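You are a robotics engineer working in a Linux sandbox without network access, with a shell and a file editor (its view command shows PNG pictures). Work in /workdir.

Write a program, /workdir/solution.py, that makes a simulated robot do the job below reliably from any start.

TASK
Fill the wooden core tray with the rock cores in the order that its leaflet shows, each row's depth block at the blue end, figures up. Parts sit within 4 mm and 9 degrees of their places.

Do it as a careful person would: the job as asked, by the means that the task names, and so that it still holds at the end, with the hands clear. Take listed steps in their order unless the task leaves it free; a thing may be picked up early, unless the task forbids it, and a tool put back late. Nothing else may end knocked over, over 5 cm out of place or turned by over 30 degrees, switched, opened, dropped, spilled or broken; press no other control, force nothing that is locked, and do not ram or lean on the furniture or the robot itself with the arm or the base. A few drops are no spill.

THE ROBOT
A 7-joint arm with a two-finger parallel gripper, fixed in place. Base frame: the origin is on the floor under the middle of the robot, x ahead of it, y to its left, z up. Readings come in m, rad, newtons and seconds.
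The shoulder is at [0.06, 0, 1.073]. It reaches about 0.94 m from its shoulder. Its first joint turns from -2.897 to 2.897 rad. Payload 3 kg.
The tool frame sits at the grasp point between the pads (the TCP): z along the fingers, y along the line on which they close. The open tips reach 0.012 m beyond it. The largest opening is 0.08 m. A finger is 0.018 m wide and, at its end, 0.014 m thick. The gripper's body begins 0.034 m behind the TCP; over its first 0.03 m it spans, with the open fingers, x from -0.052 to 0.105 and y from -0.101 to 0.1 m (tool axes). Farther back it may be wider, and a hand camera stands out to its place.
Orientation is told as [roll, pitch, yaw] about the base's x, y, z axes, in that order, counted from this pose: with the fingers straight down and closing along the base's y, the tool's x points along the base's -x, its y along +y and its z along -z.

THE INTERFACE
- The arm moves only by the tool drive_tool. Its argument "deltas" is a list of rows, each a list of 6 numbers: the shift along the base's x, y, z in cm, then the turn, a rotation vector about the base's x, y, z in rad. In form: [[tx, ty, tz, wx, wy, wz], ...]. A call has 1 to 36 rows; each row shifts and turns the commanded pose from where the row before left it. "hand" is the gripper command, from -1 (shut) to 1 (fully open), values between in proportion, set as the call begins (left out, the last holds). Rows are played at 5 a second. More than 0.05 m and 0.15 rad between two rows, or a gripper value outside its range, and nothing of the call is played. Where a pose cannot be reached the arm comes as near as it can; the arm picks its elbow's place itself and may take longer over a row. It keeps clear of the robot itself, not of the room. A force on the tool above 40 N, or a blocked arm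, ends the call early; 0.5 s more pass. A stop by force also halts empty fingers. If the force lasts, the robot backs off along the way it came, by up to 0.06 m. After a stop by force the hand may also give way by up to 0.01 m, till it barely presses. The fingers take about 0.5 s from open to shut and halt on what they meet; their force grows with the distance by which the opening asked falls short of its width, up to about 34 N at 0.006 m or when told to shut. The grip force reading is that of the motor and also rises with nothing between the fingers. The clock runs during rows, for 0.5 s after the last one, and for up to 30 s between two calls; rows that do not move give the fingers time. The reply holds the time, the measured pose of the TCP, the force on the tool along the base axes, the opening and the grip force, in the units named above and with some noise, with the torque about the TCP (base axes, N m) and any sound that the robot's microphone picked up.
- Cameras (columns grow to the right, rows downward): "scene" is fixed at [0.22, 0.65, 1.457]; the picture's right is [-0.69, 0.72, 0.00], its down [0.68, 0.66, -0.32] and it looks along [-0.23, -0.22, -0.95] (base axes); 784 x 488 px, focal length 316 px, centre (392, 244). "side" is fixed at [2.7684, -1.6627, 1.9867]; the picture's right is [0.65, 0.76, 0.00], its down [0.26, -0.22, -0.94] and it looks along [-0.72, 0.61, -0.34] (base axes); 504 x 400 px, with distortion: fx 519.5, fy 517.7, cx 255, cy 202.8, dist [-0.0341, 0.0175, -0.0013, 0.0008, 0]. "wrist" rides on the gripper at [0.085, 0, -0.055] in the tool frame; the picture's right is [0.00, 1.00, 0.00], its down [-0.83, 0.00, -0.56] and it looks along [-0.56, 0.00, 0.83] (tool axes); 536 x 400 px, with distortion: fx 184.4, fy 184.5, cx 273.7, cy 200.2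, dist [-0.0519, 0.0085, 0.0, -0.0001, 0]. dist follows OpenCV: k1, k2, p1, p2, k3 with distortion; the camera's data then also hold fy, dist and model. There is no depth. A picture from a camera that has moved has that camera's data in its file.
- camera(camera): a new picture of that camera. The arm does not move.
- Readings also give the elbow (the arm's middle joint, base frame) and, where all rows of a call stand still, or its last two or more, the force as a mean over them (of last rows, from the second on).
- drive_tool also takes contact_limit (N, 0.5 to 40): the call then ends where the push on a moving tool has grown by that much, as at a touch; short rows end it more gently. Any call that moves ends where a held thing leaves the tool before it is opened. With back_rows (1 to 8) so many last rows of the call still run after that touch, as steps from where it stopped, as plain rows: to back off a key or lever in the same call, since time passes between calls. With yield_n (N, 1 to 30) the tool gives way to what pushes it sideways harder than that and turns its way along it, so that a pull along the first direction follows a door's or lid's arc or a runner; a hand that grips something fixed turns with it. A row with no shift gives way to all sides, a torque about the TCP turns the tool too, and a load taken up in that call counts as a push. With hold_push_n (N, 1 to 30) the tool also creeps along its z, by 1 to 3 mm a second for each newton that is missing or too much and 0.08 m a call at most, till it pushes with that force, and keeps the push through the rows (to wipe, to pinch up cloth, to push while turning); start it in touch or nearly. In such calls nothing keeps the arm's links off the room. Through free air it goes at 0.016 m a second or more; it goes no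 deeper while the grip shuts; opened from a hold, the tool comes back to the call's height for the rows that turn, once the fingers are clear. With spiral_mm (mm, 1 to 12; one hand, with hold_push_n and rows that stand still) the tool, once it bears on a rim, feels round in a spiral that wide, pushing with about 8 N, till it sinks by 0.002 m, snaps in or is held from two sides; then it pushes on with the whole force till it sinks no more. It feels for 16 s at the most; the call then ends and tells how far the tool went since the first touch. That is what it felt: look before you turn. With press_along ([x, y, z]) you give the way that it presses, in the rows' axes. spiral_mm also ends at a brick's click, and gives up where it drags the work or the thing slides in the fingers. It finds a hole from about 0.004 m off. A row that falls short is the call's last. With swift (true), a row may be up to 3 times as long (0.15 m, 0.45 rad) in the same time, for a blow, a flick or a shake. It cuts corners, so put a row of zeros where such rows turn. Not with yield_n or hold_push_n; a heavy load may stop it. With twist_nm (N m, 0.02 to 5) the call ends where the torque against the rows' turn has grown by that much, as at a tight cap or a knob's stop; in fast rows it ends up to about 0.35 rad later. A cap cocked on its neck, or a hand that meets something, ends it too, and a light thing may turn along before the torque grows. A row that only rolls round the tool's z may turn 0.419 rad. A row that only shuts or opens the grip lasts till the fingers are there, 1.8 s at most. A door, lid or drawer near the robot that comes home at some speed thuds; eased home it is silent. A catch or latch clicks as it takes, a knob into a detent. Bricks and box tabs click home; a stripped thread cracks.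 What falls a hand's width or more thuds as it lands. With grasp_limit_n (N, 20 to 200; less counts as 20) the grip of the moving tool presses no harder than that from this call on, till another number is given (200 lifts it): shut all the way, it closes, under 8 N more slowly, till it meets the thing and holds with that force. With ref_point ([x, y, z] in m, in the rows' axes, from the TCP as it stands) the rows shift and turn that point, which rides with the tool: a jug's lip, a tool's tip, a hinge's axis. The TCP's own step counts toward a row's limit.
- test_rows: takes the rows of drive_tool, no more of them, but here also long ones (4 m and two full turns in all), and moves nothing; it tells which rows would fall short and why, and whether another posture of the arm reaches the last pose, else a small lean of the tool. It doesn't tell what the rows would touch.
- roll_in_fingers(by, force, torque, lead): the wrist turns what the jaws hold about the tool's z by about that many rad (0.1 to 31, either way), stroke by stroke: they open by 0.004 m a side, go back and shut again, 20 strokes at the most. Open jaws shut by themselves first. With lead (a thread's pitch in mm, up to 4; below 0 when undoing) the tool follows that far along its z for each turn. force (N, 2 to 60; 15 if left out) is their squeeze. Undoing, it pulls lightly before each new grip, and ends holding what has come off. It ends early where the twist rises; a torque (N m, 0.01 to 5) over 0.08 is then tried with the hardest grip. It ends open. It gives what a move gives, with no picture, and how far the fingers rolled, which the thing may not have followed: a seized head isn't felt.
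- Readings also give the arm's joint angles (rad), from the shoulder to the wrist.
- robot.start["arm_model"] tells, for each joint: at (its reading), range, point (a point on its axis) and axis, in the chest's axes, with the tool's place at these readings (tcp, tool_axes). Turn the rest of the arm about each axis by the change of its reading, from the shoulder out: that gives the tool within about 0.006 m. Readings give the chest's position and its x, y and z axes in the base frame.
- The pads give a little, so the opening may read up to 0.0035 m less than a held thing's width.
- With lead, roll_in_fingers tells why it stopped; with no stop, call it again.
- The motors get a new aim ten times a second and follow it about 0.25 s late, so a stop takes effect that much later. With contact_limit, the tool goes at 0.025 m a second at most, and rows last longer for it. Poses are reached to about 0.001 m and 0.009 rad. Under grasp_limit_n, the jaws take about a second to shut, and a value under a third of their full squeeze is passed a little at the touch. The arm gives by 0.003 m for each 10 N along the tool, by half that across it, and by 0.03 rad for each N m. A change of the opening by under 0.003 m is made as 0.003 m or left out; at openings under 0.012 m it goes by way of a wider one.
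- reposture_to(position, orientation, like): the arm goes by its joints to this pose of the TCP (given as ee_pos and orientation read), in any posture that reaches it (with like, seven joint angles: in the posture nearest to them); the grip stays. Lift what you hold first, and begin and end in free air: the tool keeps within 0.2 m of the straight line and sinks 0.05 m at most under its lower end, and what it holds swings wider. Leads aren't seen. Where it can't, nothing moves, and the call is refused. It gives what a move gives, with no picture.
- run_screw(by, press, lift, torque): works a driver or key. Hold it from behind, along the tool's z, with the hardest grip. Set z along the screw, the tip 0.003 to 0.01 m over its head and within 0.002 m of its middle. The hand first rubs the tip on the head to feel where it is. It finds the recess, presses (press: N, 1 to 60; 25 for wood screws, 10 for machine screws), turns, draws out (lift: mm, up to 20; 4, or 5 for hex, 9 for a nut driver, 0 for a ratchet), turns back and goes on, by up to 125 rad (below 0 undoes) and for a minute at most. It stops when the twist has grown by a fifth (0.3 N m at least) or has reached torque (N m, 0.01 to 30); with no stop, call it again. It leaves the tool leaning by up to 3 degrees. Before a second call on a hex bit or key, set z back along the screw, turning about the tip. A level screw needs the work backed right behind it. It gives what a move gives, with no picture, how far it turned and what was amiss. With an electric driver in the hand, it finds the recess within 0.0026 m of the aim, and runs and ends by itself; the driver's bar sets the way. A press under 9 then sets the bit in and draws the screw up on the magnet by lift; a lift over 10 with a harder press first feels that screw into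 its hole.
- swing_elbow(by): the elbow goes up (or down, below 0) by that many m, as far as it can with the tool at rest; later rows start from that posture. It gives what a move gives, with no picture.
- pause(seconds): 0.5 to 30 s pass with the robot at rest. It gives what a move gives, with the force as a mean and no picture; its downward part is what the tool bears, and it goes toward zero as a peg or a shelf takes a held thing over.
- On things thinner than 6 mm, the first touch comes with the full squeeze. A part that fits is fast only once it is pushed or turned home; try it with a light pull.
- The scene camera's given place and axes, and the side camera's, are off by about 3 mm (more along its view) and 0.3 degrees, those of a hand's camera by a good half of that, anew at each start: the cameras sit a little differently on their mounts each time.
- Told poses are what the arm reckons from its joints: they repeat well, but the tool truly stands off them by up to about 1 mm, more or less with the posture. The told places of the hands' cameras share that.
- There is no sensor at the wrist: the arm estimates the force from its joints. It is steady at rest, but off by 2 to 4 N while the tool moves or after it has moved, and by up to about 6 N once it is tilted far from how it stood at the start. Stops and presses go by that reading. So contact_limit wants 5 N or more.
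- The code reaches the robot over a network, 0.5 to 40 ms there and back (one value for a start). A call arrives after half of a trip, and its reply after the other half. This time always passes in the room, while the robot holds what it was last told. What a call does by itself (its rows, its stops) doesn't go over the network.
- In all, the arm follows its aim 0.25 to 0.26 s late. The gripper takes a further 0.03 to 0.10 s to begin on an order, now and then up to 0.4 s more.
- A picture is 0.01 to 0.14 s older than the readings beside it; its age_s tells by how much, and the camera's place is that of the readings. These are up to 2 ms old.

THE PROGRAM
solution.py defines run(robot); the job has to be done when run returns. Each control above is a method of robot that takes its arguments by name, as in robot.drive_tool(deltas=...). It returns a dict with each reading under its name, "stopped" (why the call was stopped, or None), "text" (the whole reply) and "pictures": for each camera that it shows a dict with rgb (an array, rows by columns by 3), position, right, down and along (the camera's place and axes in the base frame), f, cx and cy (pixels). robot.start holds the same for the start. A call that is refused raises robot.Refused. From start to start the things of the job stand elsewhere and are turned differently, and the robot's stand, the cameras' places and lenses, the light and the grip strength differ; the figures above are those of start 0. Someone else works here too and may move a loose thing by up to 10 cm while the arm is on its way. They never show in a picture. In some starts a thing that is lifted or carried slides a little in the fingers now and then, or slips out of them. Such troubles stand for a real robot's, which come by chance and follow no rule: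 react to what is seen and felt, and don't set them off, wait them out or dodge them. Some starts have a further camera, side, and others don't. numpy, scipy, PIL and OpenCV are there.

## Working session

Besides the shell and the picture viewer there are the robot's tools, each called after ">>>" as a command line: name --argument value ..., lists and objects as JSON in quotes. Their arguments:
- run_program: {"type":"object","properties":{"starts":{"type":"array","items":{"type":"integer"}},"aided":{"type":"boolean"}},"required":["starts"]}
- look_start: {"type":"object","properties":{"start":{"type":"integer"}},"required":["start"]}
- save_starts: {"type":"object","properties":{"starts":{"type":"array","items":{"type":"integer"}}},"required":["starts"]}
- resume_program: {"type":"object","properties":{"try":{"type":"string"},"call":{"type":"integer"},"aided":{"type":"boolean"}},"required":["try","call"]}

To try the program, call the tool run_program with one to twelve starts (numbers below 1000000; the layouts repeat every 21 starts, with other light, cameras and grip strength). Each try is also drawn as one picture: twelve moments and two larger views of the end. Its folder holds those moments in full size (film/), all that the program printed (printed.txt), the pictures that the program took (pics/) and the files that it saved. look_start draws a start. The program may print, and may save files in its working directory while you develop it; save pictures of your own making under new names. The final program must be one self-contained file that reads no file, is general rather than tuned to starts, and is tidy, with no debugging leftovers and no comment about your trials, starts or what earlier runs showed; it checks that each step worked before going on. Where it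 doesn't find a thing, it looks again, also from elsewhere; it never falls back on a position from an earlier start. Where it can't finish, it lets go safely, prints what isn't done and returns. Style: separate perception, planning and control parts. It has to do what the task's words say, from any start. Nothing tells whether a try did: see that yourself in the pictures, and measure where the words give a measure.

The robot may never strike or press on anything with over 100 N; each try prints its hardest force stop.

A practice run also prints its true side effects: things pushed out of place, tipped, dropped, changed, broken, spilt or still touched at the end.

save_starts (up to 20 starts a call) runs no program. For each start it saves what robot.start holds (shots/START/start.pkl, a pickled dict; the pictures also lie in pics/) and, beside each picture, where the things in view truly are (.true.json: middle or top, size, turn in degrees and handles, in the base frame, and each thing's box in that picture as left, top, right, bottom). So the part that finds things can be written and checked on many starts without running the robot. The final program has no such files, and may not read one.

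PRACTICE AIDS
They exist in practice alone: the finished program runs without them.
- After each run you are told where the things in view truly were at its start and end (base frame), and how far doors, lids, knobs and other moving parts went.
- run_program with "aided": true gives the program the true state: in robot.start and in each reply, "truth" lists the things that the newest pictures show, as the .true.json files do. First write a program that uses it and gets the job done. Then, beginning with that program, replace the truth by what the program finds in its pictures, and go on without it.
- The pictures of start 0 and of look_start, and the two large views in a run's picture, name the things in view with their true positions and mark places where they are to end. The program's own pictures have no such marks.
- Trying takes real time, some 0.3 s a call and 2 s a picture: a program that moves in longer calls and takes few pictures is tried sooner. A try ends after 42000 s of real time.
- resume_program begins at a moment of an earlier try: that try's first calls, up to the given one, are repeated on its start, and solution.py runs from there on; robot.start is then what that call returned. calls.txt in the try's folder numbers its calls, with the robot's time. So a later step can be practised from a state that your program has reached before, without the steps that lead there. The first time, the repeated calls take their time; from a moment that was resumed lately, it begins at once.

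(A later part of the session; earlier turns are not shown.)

```bash
cd /workdir/dev; cat src/m_job* src/g_scene*
```

```text
# ======================================================================================
# The job
# ======================================================================================

ROUNDS, TRIES = 4, 9  # rounds of filling and inspecting, and tries for each part in a round


class Job:
    """Brings the parts into the tray one by one and checks each step."""

    def __init__(self, robot):
        self.arm = Arm(robot)
        self.scene = Scene()
        self.planner = Planner(self.scene, self.arm.reach, self.arm.camera)
        self.held = None

    # ---- moving about ----

    def setback_at(self, pose, reason):
        self.planner.failures.append(pose)
        return Setback(reason)

    def tool_points(self):
        """Points of the fingers and of what they hold."""
        return np.vstack([finger_points(self.arm.gap), self.held.load() if self.held else finger_points(FULL_GAP)])

    def check_grip(self):
        if self.held and self.arm.gap < self.held.width - 0.008:
            part, self.held = self.held.part, None
            part.last_seen = at_height(self.arm.tool.p, TABLE_Z + CORE_RADIUS)
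            raise Setback(f"the {part.name} left the fingers")

    def rise(self):
        goal = self.planner.raised(self.arm.tool, self.tool_points())
        if goal.p[2] > self.arm.tool.p[2] + 0.002:
            self.arm.move(goal, stride=0.012)
        self.check_grip()

    def travel(self, goal):
        self.rise()
        stations = self.planner.route(self.arm.tool, goal, self.tool_points())
        arrived = self.arm.move(*stations, stride=0.02) if self.held else self.arm.move(*stations, gap=FULL_GAP)
        self.check_grip()
        if not arrived:
            raise self.setback_at(goal, f"the arm did not arrive ({self.arm.stopped or 'it fell short'})")

    # ---- looking ----

    def look(self):
        view = self.scene.palette.label(self.arm.look())
        if self.held:
            view.cover(self.arm.tool.outer(self.held.load()))
        return view

    def look_at(self, target, way=Z, distance=0.16, like=None):
        """A list with a view of the target; empty if the camera cannot be brought there."""
        pose = self.planner.vantage(target, unit(way), distance, like or self.arm.tool)
        if pose is None:
            return []
        self.travel(pose)
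        return [self.look()]

    def look_round(self, target, distance=0.2):
        """Views of the target from three sides."""
        ways = [Z + 0.5 * self.scene.table.R @ heading(angle) for angle in (0.4, -1.57, 2.7)]
        return [view for way in ways for view in self.look_at(target, way, distance)]

    def spot_tray(self):
        """Finds the tray roughly, if need be with the arm swung aside."""
        arm, start = self.arm, self.arm.tool
        for swing in (0, 0.4, -0.4, 0.8, -0.8):
            around = Pose(arm.reach.shoulder, turn(Z * swing)) @ Pose(-arm.reach.shoulder)
            if swing:
                arm.move(around @ start.shifted(-0.08 * arm.reach.outward(start.p)), stride=0.02)
            for take in (arm.overview, arm.look):
                pose = find_tray(take())
                if pose is not None:
                    return pose
        raise Setback("the tray is nowhere to be seen")

    def measure_tray(self):
        """Measures the tray, the wrist camera's mount, the light and the leaflet."""
        scene = self.scene
        for _ in range(3):
            scene.tray.pose, self.arm.mount, views = self.spot_tray(), Pose(), []
            for place in TRAY_VIEWS:
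                self.arm.move(self.planner.tray_view(*place), gap=FULL_GAP)
                views.append(self.arm.look())
            scene.palette = Palette(scene.tray, views)
            scene.search_tray([scene.palette.label(view) for view in views], 0.02)
            self.arm.mount, fit = calibrate_mount(scene.tray, views)
            if fit > 0.65:
                scene.table, scene.leaflet = scene.tray.pose, find_leaflet(scene.tray, views)
                return views
        raise Setback("the tray could not be measured")

    def remeasure_tray(self):
        scene = self.scene
        for shift in (0.02, 0.12, 0.12):
            views = self.look_round(scene.tray.pose.p, 0.25)
            scene.search_tray(views, shift)
            if scene.refit_tray(views) > 0.65:
                return views
        raise Setback("the tray could not be measured")

    def survey(self, views, offset=0.0):
        """Looks over the whole table."""
        scene = self.scene
        for x, y in ((0.27, -0.15), (0.47, -0.12), (0.42, 0.08), (0, -0.15),
                     (-0.25, -0.15), (-0.47, -0.12), (-0.45, 0.12), (-0.28, 0.1)):
            target = scene.table.outer(np.array([x, y, 0.02]) * (1 + offset, 1 + 3 * offset, 1))
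            views = views + self.look_at(target, Z + 2 * offset * scene.table.R[:, 0], 0.24)
        scene.leaflet = find_leaflet(scene.tray.at(scene.table), views) or scene.leaflet
        scene.review(views)

    def take_stock(self, part):
        """Looks at all that is round a part, and all over the table if the part is not there."""
        spot = part.last_seen if part.pose is None else part.pose.p
        if spot is not None:
            views = self.look_round(spot)
            if sum(map(self.scene.tray_has_moved, views)) > 1:
                views += self.remeasure_tray()
            self.scene.review(views)
        for offset in (0, 0.25):
            if part.pose is None:
                self.survey(self.remeasure_tray(), offset)
        if part.pose is None:
            raise Setback(f"the {part.name} is nowhere to be seen", lasting=True)

    def confirm(self, part, views):
        if not views or not self.scene.confirm(part, views):
            raise Setback(f"the {part.name} is not where it was")

    def examine(self, part, views):
        """Measures a part and its neighbours, and finds out on which face a block has its figures."""
        scene = self.scene
        self.confirm(part, views)
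        for face in [] if part.is_core else scene.orient_block(part, views):
            views = views + self.look_at(part.pose.p, face + 0.9 * Z)
            if not scene.orient_block(part, views):
                break
        for other in scene.neighbours(part, 0.045):
            good = [view for view in views if scene.shows(view, other)]
            if good:
                self.confirm(other, good)
        scene.ground.update(views[-1], scene.bodies())
        return views

    def check_seat(self, part):
        views = self.look_at(part.pose.p, distance=0.15)
        if views and self.scene.tray_has_moved(views[0]):
            self.remeasure_tray()
        self.examine(part, views)

    def inspect(self):
        """Measures the tray and all that is in it from close by."""
        scene = self.scene
        spots = ((-0.11, 0.03, 0.03), (-0.08, -0.03, 0.03), (0, 0, 0.03), (0.08, 0.03, 0.03), (0.08, -0.03, 0.03))
        views = [view for spot in spots for view in self.look_at(scene.tray.pose.outer(np.array(spot)))]
        scene.search_tray(views, 0.01)
        scene.refit_tray(views)
        scene.review(views)
        for part in scene.in_tray():
            if not part.is_core:
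                scene.orient_block(part, views)

    # ---- handling ----

    def approach(self, part):
        """Brings the hand over the part; gives the grasp that the last look bears out, if there is one."""
        planner = self.planner
        grasp = planner.grasp(part)
        views = self.examine(part, self.look_at(part.pose.p, like=grasp and grasp.tool))
        for count in range(3):
            grasp = planner.grasp(part)
            if grasp is None:
                break
            above = planner.raised(grasp.tool.shifted(0.03 * Z), finger_points(FULL_GAP))
            miss = self.arm.tool.step_to(above)
            if count and norm(miss[:3]) < 0.02 and norm(miss[3:]) < 0.3:
                break
            self.travel(above)
            if count < 2:
                views, before = views + [self.look()], part.pose.p
                if self.scene.shows(views[-1], part, steepness=0.3):
                    self.confirm(part, views[-1:])
                if norm(part.pose.p - before) > 0.008:
                    raise Setback(f"the {part.name} has moved")
                self.confirm(part, views)
        return grasp

    def close_on(self, grasp):
        arm, part = self.arm, grasp.part
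        above = self.planner.raised(grasp.tool.shifted(0.03 * Z), finger_points(FULL_GAP))
        arm.move(above, above, above, gap=grasp.opening)
        arm.feel_to(grasp.tool)
        if norm(arm.tool.p - grasp.tool.p) > 0.0035:
            raise self.setback_at(grasp.tool, f"the hand met something on its way to the {part.name}")
        arm.set_gap(0)
        if abs(arm.gap - grasp.width) > 0.0045:
            arm.set_gap(grasp.opening)
            raise self.setback_at(grasp.tool, f"the fingers did not close on the {part.name}")
        grasp.grip.p = arm.tool.inner(part.pose.p) * (1, 0, 1)
        self.held = grasp
        self.scene.lose(part)

    def let_go(self, spare):
        grasp, self.held = self.held, None
        grasp.part.pose = self.arm.tool @ grasp.grip
        for extra in (0, 0.003):
            if self.arm.gap < grasp.width + 0.002:
                self.arm.set_gap(grasp.width + spare + extra)
        self.rise()

    def put_aside(self):
        """Stands the held part on a free spot, to be taken anew."""
        arm, grasp = self.arm, self.held
        self.rise()
        goal = self.planner.set_down(grasp, arm.tool) or grasp.tool
        self.travel(self.planner.raised(goal, self.tool_points()))
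        lowest = arm.tool.outer(grasp.load())[:, 2].min()
        self.scene.refit_held(grasp, self.scene.palette.label(arm.look()), arm.tool)
        arm.feel_to(goal.shifted(Z * max(lowest - arm.tool.outer(grasp.load())[:, 2].min() - 0.001, 0)))
        self.check_grip()
        self.let_go(0.008)
        self.examine(grasp.part, self.look_round(grasp.part.pose.p, 0.17))

    def put_in(self):
        """Lowers the held part into its row; False if it has to be put aside instead."""
        scene, planner, arm, grasp = self.scene, self.planner, self.arm, self.held
        part, nudge = grasp.part, 0
        for _ in range(3):
            self.travel(planner.seat(grasp, part.place[0], CARRY_Z - TABLE_Z - FLOOR_TOP))
            view = scene.palette.label(arm.look())
            if not scene.refit_held(grasp, view, arm.tool) or not grasp.suits_tray():
                return False
            view.cover(arm.tool.outer(grasp.load()))
            if scene.tray_has_moved(view):
                self.remeasure_tray()
                self.travel(planner.seat(grasp, part.place[0], CARRY_Z - TABLE_Z - FLOOR_TOP))
            top, *way, seat = planner.lowering(grasp, nudge)
            if arm.move(top, stride=0.01) and arm.feel_to(*way):
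                arm.feel_to(seat)
            self.check_grip()
            short = arm.tool.p[2] - seat.p[2]
            if short < 0.006:
                self.let_go(0.004)
                part.pose = Pose(at_height(part.pose.p, scene.tray.pose.outer(part.place)[2]), scene.tray.pose.R)
                return True
            on_end_wall = abs(short - END_TOP + FLOOR_TOP) < 0.005
            nudge += -0.0012 * np.sign(part.place[0]) if on_end_wall else 0.0008
        return False

    def slide(self):
        """Slides the held part, which lies in its row, to its place."""
        x = self.scene.tray.pose.inner(self.arm.tool.outer(self.held.grip.p))[0]
        place = self.held.part.place[0]
        self.arm.feel_to(self.planner.seat(self.held, np.clip(x, place - 0.0006, place + 0.0006), 0.001))
        self.check_grip()
        self.let_go(0.004)

    def take_away(self, part):
        """Puts a part aside, or makes room for doing so."""
        grasp = self.approach(part)
        if grasp is None:
            return self.drag(part)
        self.close_on(grasp)
        self.put_aside()

    def drag(self, part):
        stroke = self.planner.drag(part)
        if stroke is None:
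            raise Setback(f"the {part.name} cannot be grasped", lasting=True)
        start, end = stroke
        self.travel(self.planner.raised(start, finger_points(FULL_GAP)))
        self.arm.set_gap(0)
        self.arm.feel_to(start.shifted(-0.002 * Z))
        if norm(self.arm.tool.p - start.p) > 0.005:
            raise self.setback_at(start, f"the hand met something on its way to the {part.name}")
        self.arm.wipe_to(end)
        part.pose = part.pose.shifted(0.7 * (end.p - start.p))
        self.take_stock(part)

    def bring(self, part):
        """One step that takes the part towards its place."""
        scene = self.scene
        if scene.strays(part):
            return self.take_away(scene.strays(part)[0])
        grasp = self.approach(part)
        if scene.is_placed(part):
            return
        if grasp is None:
            other = self.planner.hindrance(part)
            return self.take_away(other) if other else self.drag(part)
        seated = scene.is_seated(part)
        self.close_on(grasp)
        if seated and grasp.suits_tray():
            self.slide()
        elif not (grasp.suits_tray() and self.put_in()):
            return self.put_aside()
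        self.check_seat(part)

    # ---- the whole job ----

    def work_round(self):
        """Works on the first part that is not in its place, until none is left that is worth a try."""
        tries, upset = dict.fromkeys(self.scene.parts, 0), False
        while part := next((part for part in self.scene.undone() if tries[part] < TRIES), None):
            tries[part] += 1
            try:
                if self.held:
                    self.put_aside()
                if upset or part.pose is None:
                    self.take_stock(part)
                upset = False
                self.bring(part)
            except Setback as setback:
                print(f"Setback: {setback}.")
                upset = True
                tries[part] += TRIES // 2 * setback.lasting

    def fill(self):
        self.survey(self.measure_tray())
        for _ in range(ROUNDS):
            self.work_round()
            self.inspect()
            if not self.scene.undone():
                break

    def stand_clear(self):
        """Sets down what the hand may still hold, and lifts the hand off the table."""
        if self.held:
            self.arm.feel_to(self.arm.tool.shifted(Z * (TABLE_Z - self.arm.tool.outer(self.held.load())[:, 2].min())))
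            self.let_go(0.008)
        self.rise()


def run(robot):
    job = Job(robot)
    for step in (job.fill, job.stand_clear):
        try:
            step()
        except Setback as setback:
            print(f"Stopped: {setback}.")
    undone = ", ".join(part.name for part in job.scene.undone())
    print(f"Not in place: {undone}." if undone else "All depth blocks and cores are in their places.")


# ======================================================================================
# Perception: what is known of the table
# ======================================================================================

SURE = 0.5  # evidence from which a part counts as found
BOARD_TOP, RIB_TOP = 0.008, 0.013  # of the boards on which cores may lie, over the table


class Ground:
    """A map of where the table top is bare and where boards lie on it."""

    CELL, CELLS = 0.01, 241

    def __init__(self):
        steps = (np.arange(self.CELLS) - self.CELLS // 2) * self.CELL
        self.grid = lattice(steps, steps, [TABLE_Z]).reshape(self.CELLS, self.CELLS, 3)
        self.votes = np.zeros((self.CELLS, self.CELLS), np.float32)
        self.bare = self.votes > 0

    def update(self, view, bodies):
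        near = norm(self.grid - view.pose.p) < min(0.45, 2 * (view.pose.p[2] - TABLE_Z))
        pixels = view.project(self.grid[near])
        seen = view.shows(pixels) & (nearest_depth(bodies, view.pose.p, self.grid[near] - view.pose.p) > 1)
        near[near] = seen
        vote = sample(view.likeness["white"] - view.likeness["wood"], pixels[seen])
        self.votes[near] += 0.4 * np.abs(vote) * (np.sign(vote) - self.votes[near])
        self.bare = self.votes + 0.5 * cv2.GaussianBlur(self.votes, (0, 0), 1.5) > 0.02

    def is_bare(self, points):
        cells = np.clip(np.round(points[..., :2] / self.CELL).astype(int) + self.CELLS // 2, 0, self.CELLS - 1)
        return self.bare[cells[..., 0], cells[..., 1]]

    def height(self, points):
        return TABLE_Z + RIB_TOP * ~self.is_bare(points)


class Scene:
    """The tray, the leaflet and the parts, as last seen."""

    def __init__(self):
        self.tray = Body(TrayShape())
        self.parts = planned_parts()
        self.ground = Ground()
        self.table = self.leaflet = self.palette = None
        self.span = np.array([-TRAY_HALF, TRAY_HALF])  # in the table's axes, of all that has stood on it

    def bodies(self, *without):
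        return [body for body in (self.tray, self.leaflet, *self.parts)
                if body is not None and body.pose is not None and body not in without]

    def missing(self):
        return [part for part in self.parts if part.pose is None]

    def lose(self, part):
        part.last_seen, part.pose = part.pose.p, None

    # ---- the tray ----

    def in_tray(self):
        return [part for part in self.parts
                if part.pose is not None and np.all(np.abs(self.tray.pose.inner(part.pose.p)[:2]) < TRAY_HALF)]

    def move_tray(self, pose):
        for part in self.in_tray():
            part.pose = pose @ self.tray.pose.inverse() @ part.pose
        self.tray.pose = pose

    def tray_has_moved(self, view):
        others, twin = self.bodies(self.tray), self.tray.at(self.tray.pose)
        if len(Outline(view, twin, others).points) < 80:
            return False
        fit = fit_edges(twin, [view], np.array([0.001, 0.001, 0, 0, 0, 0.007]), others, (6, 4, 3, 3))
        step = self.tray.pose.step_to(twin.pose)
        return fit < 0.6 or max(abs(step[0]), abs(step[1]), 0.12 * abs(step[5])) > 0.0017

    def search_tray(self, views, shift):
        """Finds the tray anew, up to `shift` from where it was, and moves its contents along."""
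        count = 1500
        p = self.tray.pose.p + RANDOM.uniform(-shift, shift, (count, 3)) * np.linspace(0, 1, count)[:, None] ** 0.4
        R = turn(RANDOM.normal(0, 1.5 * shift, (count, 1)) * Z) @ self.tray.pose.R
        p[:, 2], R[0] = TABLE_Z, self.tray.pose.R
        found = search_pose(self.tray.shape, "wood", views, p, R, (0.008, 0.008, 0), (0, 0, 0.04))
        found.p[2] = self.tray.pose.p[2]
        mix_ups = [sign * step for sign in (-1, 1) for step in (WALL * X, WALL * Y, ROW_PITCH * Y)]
        twins = [self.tray.at(pose) for pose in [found, self.tray.pose] + [found @ Pose(step) for step in mix_ups]]
        spread = np.array([0.005, 0.005, 0, 0, 0, 0.03])
        self.move_tray(max(twins, key=lambda twin: fit_edges(twin, views, spread, self.bodies(self.tray))).pose)

    def refit_tray(self, views):
        twin = self.tray.at(self.tray.pose)
        fit = fit_edges(twin, views, np.array([0.005, 0.005, 0.0003, 0, 0, 0.03]), self.bodies(self.tray))
        self.move_tray(twin.pose)
        return fit

    # ---- the parts ----

    def floor_under(self, part):
        """The height of the floor that a level part lies on; its own if it is near none."""
        x, y, bottom = self.tray.pose.inner(at_height(part.pose.p, part.bottom()))
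        if abs(x) < TRAY_HALF[0] and abs(y) < TRAY_HALF[1]:
            off_row = abs(y - ROW_PITCH * round(y / ROW_PITCH))
            in_row = off_row + part.shape.extent(self.tray.pose.R[:, 1] @ part.pose.R) < ROW_PITCH / 2
            floors, within = ([FLOOR_TOP], 0.01) if in_row else ([DIVIDER_TOP], 0.004)
        else:
            around = part.points() + 0.012 * unit(part.points() - part.pose.p)
            bare = self.ground.is_bare(around).mean()
            floors, within = [0] * int(bare > 0.2) + [BOARD_TOP] * int(bare < 0.8), 0.008 if bare > 0.8 else 0.003
        floor = min(floors, key=lambda height: abs(height - bottom))
        return self.tray.pose.p[2] + (floor if abs(floor - bottom) < within else bottom)

    def confirm(self, part, views):
        """Refits a part near where it was; False, and the part counts as lost, if it is not there."""
        others, twin = self.bodies(part), part.at(part.pose)
        trials = [(settle(twin, views, others, self.floor_under), twin)]
        seated = self.is_seated(part)
        if trials[0][0] < (0.55 if seated else 0.7):
            twin = part.at(guess_pose(part, part.pose.p, views))
            support = settle(twin, views, others, self.floor_under)
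            trials.append((support * self._fits_among(twin, others) - 0.08, twin))
        support, twin = max(trials, key=lambda trial: trial[0])
        if support < SURE - 0.1:
            self.lose(part)
            return False
        step = part.pose.step_to(twin.pose)
        if seated and norm(step[:3]) < 0.0035 and norm(step[3:]) < 0.1:
            twin.pose = part.pose.nudged(step * len(views) / (len(views) + 1.5))
        self._accept(part, twin.pose, support)
        return True

    def review(self, views):
        """Checks every part that the views show well, and searches them for the missing ones."""
        for part in self.parts:
            if part.pose is not None:
                good = [view for view in views_of(part.pose.p, views) if self.shows(view, part)]
                if good:
                    self.confirm(part, good)
        for _ in range(3):
            if not views or not self._find_missing(views):
                break
        for view in views:
            self.ground.update(view, self.bodies())

    def shows(self, view, part, steepness=0.6):
        points, sight = part.points(), part.pose.p - view.pose.p
        free = nearest_depth(self.bodies(part, self.tray), view.pose.p, points - view.pose.p) > 0.97
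        return (norm(sight) < 0.36 and unit(sight)[2] < -steepness and free.mean() > 0.6
                and view.shows(view.project(points)).mean() > 0.85)

    def _find_missing(self, views):
        trials, known = [], self.bodies()
        for material in {part.material: None for part in self.missing()}:
            alike = [part for part in self.missing() if part.material == material]
            for spot in likely_spots(material, views, self.bodies(self.tray), 2 * len(alike) + 2):
                best = views_of(spot, views)
                for part in alike:
                    twin = part.at(guess_pose(part, spot, best))
                    trials.append((settle(twin, best, known, self.floor_under) - 0.1 * (len(best) < 2), part, twin))
        for support, part, twin in sorted(trials, key=lambda trial: -trial[0]):
            if support > SURE and part.pose is None and self._fits_among(twin, self.bodies()):
                self._accept(part, twin.pose, support)
        return len(self.bodies()) > len(known)

    @staticmethod
    def _fits_among(part, bodies):
        """Whether the part rests on something, and not within another body."""
        points = np.vstack([part.points(), (part.points() + part.pose.p) / 2])
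        nearest = min(body.distance(points).min() for body in bodies)
        return nearest > -0.006 and -0.006 < part.bottom() - TABLE_Z < (0.06 if nearest < 0.005 else 0.022)

    def _accept(self, part, pose, support):
        part.pose = pose
        if support > 0.65:
            flat = self.table.inner(pose.p)[:2]
            self.span = np.array([np.minimum(self.span[0], flat), np.maximum(self.span[1], flat)])

    def refit_held(self, grasp, view, tool):
        """Measures how the part now sits between the fingers; False if the view does not bear it out.

        One view tells a slide along the fingers well, but a small turn or shift across them poorly."""
        closing, count = np.abs(grasp.grip.R[1]), 400
        expected = grasp.part.at(tool @ grasp.grip)
        trials = [(evidence(expected, [view], []), expected.pose)]
        for swing, doubt in ((0, 0.05), (0.12, 0.27)):
            p = expected.pose.p + RANDOM.normal(size=(count, 3)) * (0.003, 0, 0.006) @ tool.R.T
            R = turn(RANDOM.normal(0, swing, (count, 1)) * tool.R[:, 1]) @ expected.pose.R
            found = expected.at(search_pose(expected.shape, expected.material, [view], p, R,
                                            (0.002, 0.0002, 0.002), (0, 0.4 * swing, 0), axes=tool.R))
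            fit_edges(found, [view], np.r_[0.0003 + 0.003 * (1 - closing), swing * (0.03 + closing)])
            trials.append((evidence(found, [view], []) - doubt, found.pose))
        support, pose = max(trials, key=lambda trial: trial[0])
        grip = tool.inverse() @ pose
        shift, down = grip.p - grasp.grip.p, -grasp.tool.R[2]
        unexplained = shift[0] - np.clip(shift[0], *sorted((0, shift[2] * down[0] / down[2])))
        grip.p -= (0.75 * unexplained * (abs(unexplained) < 0.003), grip.p[1], 0)
        grasp.grip = grip
        return support > 0.25

    def orient_block(self, block, views):
        """Turns the block's frame so that z is its marked face; gives the faces still to be looked at."""
        faces, others = [Z, Y, -Y, -Z], self.bodies(block)
        marks = [lettering(block, face, views, others) for face in faces]
        best = int(np.argmax([mark or 0 for mark in marks]))
        unseen = sorted((face for face, mark in zip(faces, marks) if mark is None),
                        key=lambda face: round(block.pose.R[2] @ face) - 0.5 * face[2])
        marked = (marks[best] or 0) > 0.06 or not unseen
        face = faces[best] if marked else unseen[0]
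        pending = [] if marked else [block.pose.R @ other for other in unseen[1:]]
        if face is not Z:
            block.pose = block.pose @ Pose(R=frame(np.cross(face, X), face))
            settle(block, views, others, self.floor_under)
        return pending

    def misfit(self, part):
        """The part's offset from its place, in the tray's axes, and the angle by which it is askew."""
        pose = self.tray.pose.inverse() @ part.pose
        level = abs(pose.R[0, 0]) if part.is_core else min(abs(pose.R[0, 0]), pose.R[2, 2])
        return pose.p - part.place, np.arccos(min(level, 1))

    def is_seated(self, part, within=0.012, askew_by=0.35):
        """Whether the part lies on the floor of its row, near its place."""
        if part.pose is None:
            return False
        offset, askew = self.misfit(part)
        return abs(offset[0]) < within and abs(offset[1]) < 0.008 and abs(offset[2]) < 0.004 and askew < askew_by

    def is_placed(self, part):
        return self.is_seated(part, 0.0026, 0.12)

    def undone(self):
        return [part for part in self.parts if not self.is_placed(part)]

    def neighbours(self, part, within):
        """The other parts that are so near to a part, the nearest first."""
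        gaps = {other: other.distance(part.points()).min() for other in self.parts if other is not part and other.pose}
        return sorted((other for other in gaps if gaps[other] < within), key=gaps.get)

    def strays(self, part):
        """Other parts that lie about in the tray near the part's place."""
        place = self.tray.pose.outer(part.place)
        return [other for other in self.in_tray()
                if other is not part and not self.is_seated(other) and other.distance(place) < part.length / 2 + 0.03]

    def room_for(self, part):
        """Lowest and highest x in its row at which the part clears the seated parts."""
        low, high = -np.inf, np.inf
        for other in self.parts:
            if other is not part and other.place[1] == part.place[1] and self.is_seated(other):
                x, apart = self.tray.pose.inner(other.pose.p)[0], (part.length + other.length) / 2
                low, high = (max(low, x + apart), high) if x < part.place[0] else (low, min(high, x - apart))
        return low, high
```

```bash
cd /workdir/dev; cat rec.py d.sh mischief.py; ./d.sh 013_start2 446 468 260; ls /workdir /workdir/*/013_start2 2>/dev/null | head -50
```

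```text
# ---- development only: recording ----
import pickle as _pickle, traceback as _tb, time as _time
_run = run
class _Rec:
    def __init__(s, robot):
        s._r = robot; s.start = robot.start; s.Refused = robot.Refused; s.log = []; s._keep('start', {}, robot.start)
    def _keep(s, name, kw, r):
        d = dict(r); d['pictures'] = {c: {k: (cv2.imencode('.png', np.asarray(v))[1] if k == 'rgb' else v) for k, v in p.items()} for c, p in r.get('pictures', {}).items() if c != 'side'}
        s.log.append((name, kw, d))
    def __getattr__(s, name):
        def call(**kw):
            r = getattr(s._r, name)(**kw); s._keep(name, kw, r); return r
        return call
_REC = None
_LINES = []
def _dbg(*a):
    _LINES.append('[%d] ' % (len(_REC.log) - 1) + ' '.join(str(np.round(x, 4).tolist()) if isinstance(x, (np.ndarray, float, np.floating)) else str(x) for x in a))
def run(robot):
    global _REC
    _REC = _Rec(robot); del _LINES[:]; t0 = _time.process_time()
    try:
        _run(_REC)
    finally:
        if _JOB and _JOB[-1].scene.tray.pose: _dbg('FINAL', ' '.join('%s %s' % (_short(p), p.pose and _mm(_JOB[-1].scene.misfit(p)[0])[:2].tolist()) for p in _JOB[-1].scene.parts)); _snap(None, _JOB[-1].arm)
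        _dbg('cpu', _time.process_time() - t0)
        _pickle.dump(_REC.log, open('log.pkl', 'wb')); open('dbg.txt', 'w').write('\n'.join(_LINES) + '\n')

_TRUE = {}
def _tname(p):
    if not p.is_core: return p.name
    ls = sorted(c[1] for r in PLAN for c in r[1:] if c[0] == p.material)
    k = int(np.argmin(np.abs(np.array(ls) - p.length)))
    return {1: [''], 2: ['short ', 'long '], 3: ['short ', 'medium ', 'long ']}[len(ls)][k] + p.material + ' core'
def _err(p, pose=None):
    pose = pose or p.pose
    if pose is None: return 'none'
    for n, kw, d in _REC.log[::-1][:6]:
        for t in d.get('truth', []):
            if t['name'] == _tname(p): return 'err %s' % np.round((pose.p - t['centre']) @ pose.R * 1000, 1).tolist()
    return ''
def _hook(owner, name, after):
    f = owner[name] if isinstance(owner, dict) else getattr(owner, name)
    def g(*a, **k):
        r = f(*a, **k)
        try: after(r, *a, **k)
        except Exception: _dbg(_tb.format_exc())
        return r
    if isinstance(owner, dict): owner[name] = g
    else: setattr(owner, name, g)
_EV = []
def _short(p): return p.material[:4] + ('%.0f' % (p.length * 1000) if p.is_core else '')
def _mm(v): return np.round(np.array(v) * 1000, 1)
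_hook(globals(), 'evidence', lambda r, *a: _EV.append(round(float(r), 2)))
_hook(globals(), 'lettering', lambda r, b, f, *a: r is not None and _dbg('     lettering', np.round(b.pose.R @ f, 1), round(float(r), 3)))
_hook(globals(), 'calibrate_mount', lambda r, t, v: _dbg('calib', r[1], _mm(r[0].p), t.pose.p, np.degrees(bearing(t.pose.R[:, 0]))))
_hook(globals(), 'find_leaflet', lambda r, *a: _dbg('leaflet', r and r.pose.p))
def _conf(r, s, p, v):
    _dbg('     confirm', _short(p), r, len(v), _EV[-2:], _err(p)); del _EV[:]
_hook(Scene, 'confirm', _conf)
_hook(Scene, 'review', lambda r, s, v: (_dbg('review', len(v), 'missing', [_short(p) for p in s.missing()]), _EV.clear()))
_hook(Scene, 'refit_tray', lambda r, s, v: _dbg('refit_tray', r, s.tray.pose.p, np.degrees(bearing(s.tray.pose.R[:, 0]))))
_hook(Scene, 'tray_has_moved', lambda r, s, *a: r and _dbg('TRAY MOVED'))
_rh = Scene.refit_held
def _refit(s, g, v, t):
    a = t @ g.grip; del _EV[:]; r = _rh(s, g, v, t); b = t @ g.grip
    _dbg('  held', r, _EV[-3:], _mm(a.step_to(b))[[0, 2, 4]], _err(g.part, b)); del _EV[:]; _note('held', part=_short(g.part), exp=(a.p, a.R), found=(b.p, b.R)); return r
Scene.refit_held = _refit
_hook(Arm, 'wipe_to', lambda r, a, p: _dbg('DRAGGED', _mm(a.tool.p - p.p)))
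_hook(Job, 'close_on', lambda r, j, g: _dbg('PICKED', _short(g.part), 'tilt %.0f' % np.degrees(np.arccos(min(1, -g.tool.R[2, 2]))), 'w', _mm([g.width, g.opening, j.arm.gap]), 'grip', _mm(g.grip.p), 'twist %.1f' % j.arm.reach.twist(g.tool.p, g.tool.R), 'direct', g.suits_tray()))
_hook(Job, 'put_in', lambda r, j: r or _dbg('PUT_IN FAILED'))
_hook(Planner, 'set_down', lambda r, pl, g, t: _dbg('ASIDE', _short(g.part), r and pl.scene.table.inner(r.p)))
_hook(Job, 'slide', lambda r, j: _dbg('SLID'))
_hook(Job, 'check_seat', lambda r, j, p: _dbg('SEAT', _short(p), _mm(j.scene.misfit(p)[0]), '%.1f deg' % np.degrees(j.scene.misfit(p)[1])))
_hook(Setback, '__init__', lambda r, s, *a, **k: _dbg('SETBACK', *a))
_hook(Arm, '_play', lambda r, a, poses, **k: r or _dbg('  short', a.stopped, _mm(a.tool.p - poses[-1].p)))
_JOB = []
_hook(Job, '__init__', lambda r, j, *a: _JOB.append(j))
def _note(key, **k): _REC.log[-1][2].setdefault('notes', {})[key] = k
def _snap(r, arm):
    j = _JOB[-1]; f = lambda b: None if b is None or b.pose is None else (b.pose.p, b.pose.R)
    _note('state', mount=(arm.mount.p, arm.mount.R), tray=f(j.scene.tray), leaflet=f(j.scene.leaflet), parts=[f(p) for p in j.scene.parts], tint=j.scene.palette and j.scene.palette.tint)
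_hook(Arm, 'look', _snap)
#!/bin/bash
# d.sh RUN a b
awk -F'[][]' -v a=$2 -v b=$3 '/^\[/ && $2>=a && $2<=b' /workdir/runs/$1/dbg.txt | grep -v Traceback | sed 's/  */ /g' | cut -c1-${4:-120}

# ---- development only: makes trouble on purpose, to practise recovery ----
def _drop(job, part, at, yaw, pitch, roll=0, h=.006):
    """takes the part and lets it go over tray-frame place `at`, tilted"""
    g = job.approach(part); job.close_on(g); job.rise(); T = job.scene.tray.pose
    for flip in (0, np.pi):
        R = T.R @ turn(Z * (yaw + flip)) @ TOOL_DOWN @ turn(Y * pitch) @ turn(X * roll)
        p = T.outer(np.array(at)) + Z * (h + part.shape.extent((R @ g.grip.R)[2])) - R @ g.grip.p
        if job.arm.reach.allows(p, R): break
    while job.planner.clearance(p[None], R[None], finger_points(.05))[0] < .002: p = p + .002 * Z
    job.travel(job.planner.raised(Pose(p, R), job.tool_points())); job.arm.feel_to(Pose(p, R)); job.check_grip()
    job.held = None; job.arm.set_gap(.05); part.last_seen = at_height(p, .76); job.rise(); _dbg('MISCHIEF', _short(part))
def _fill(self):
    self.survey(self.measure_tray()); P = self.scene.parts; first = P[:_COUNT]
    self.scene.undone = lambda: [p for p in first if not self.scene.is_placed(p)]
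    for k, *a in _PLAN:
        try: _drop(self, P[k], *a)
        except Setback as s: print('mischief failed', s)
        self.take_stock(P[k])
    self.work_round(); self.inspect()
Job.fill = _fill
[446] confirm sand40 True 1 [1.0, 0.61] err [0.7, -0.4, -0.1]
[446] confirm sand40 True 2 [0.94, 0.61] err [0.7, 0.1, -0.1]
[449] PICKED sand40 tilt 50 w [36.0, 50.0, 36.0] grip [-12.0, 0.0, 5.8] twist 1.2 direct False
[450] ASIDE sand40 [0.4867, -0.1302, 0.0209]
[453] held True [0.78, 0.8, 1.0] [-0.0, 0.0, -0.0] err [-0.3, 0.2, -0.3]
[456] short None [-1.6, 0.1, -7.6]
[458] short None [-44.7, -64.0, -40.1]
[458] SETBACK the arm did not arrive (it fell short)
[459] short None [-17.1, -4.4, -58.7]
[459] SETBACK the arm did not arrive (it fell short)
[460] short None [-71.8, -69.9, -68.4]
[460] SETBACK the arm did not arrive (it fell short)
[461] short None [-14.4, 3.9, -53.5]
[461] SETBACK the arm did not arrive (it fell short)
[462] short None [-67.5, -33.2, -39.4]
[462] SETBACK the arm did not arrive (it fell short)
[463] short None [12.8, -8.8, -86.8]
[463] SETBACK the arm did not arrive (it fell short)
[464] short None [2.2, -21.1, -63.1]
[464] SETBACK the arm did not arrive (it fell short)
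[465] short None [-74.9, -20.7, -51.4]
[465] SETBACK the arm did not arrive (it fell short)
[466] short None [-58.9, -33.6, -36.2]
[466] SETBACK the arm did not arrive (it fell short)
[467] short None [97.2, -136.6, -3.2]
[467] SETBACK the arm did not arrive (it fell short)
[467] FINAL yell [-1.3, 1.7] red [-0.3, -0.4] whit [-1.0, 0.0] sand95 [84.9, 69.4] sand40 [494.3, -172.3] sand65 [-255.6, 97.6] lime72 [-415.2, -80.4] lime48 [-76.7, -140.6] lime96 [450.9, 12.0] schi48 [-455.9, -26.9] schi80 [142.0, -212.8] basa68 [386.5, 88.1
[467] cpu 2438.0462
/workdir:
dev
pics
runs
shots
solution.py
start0

/workdir/runs/013_start2:
calls.txt
dbg.txt
film
film.png
log.pkl
pics
printed.txt
solution.py
```

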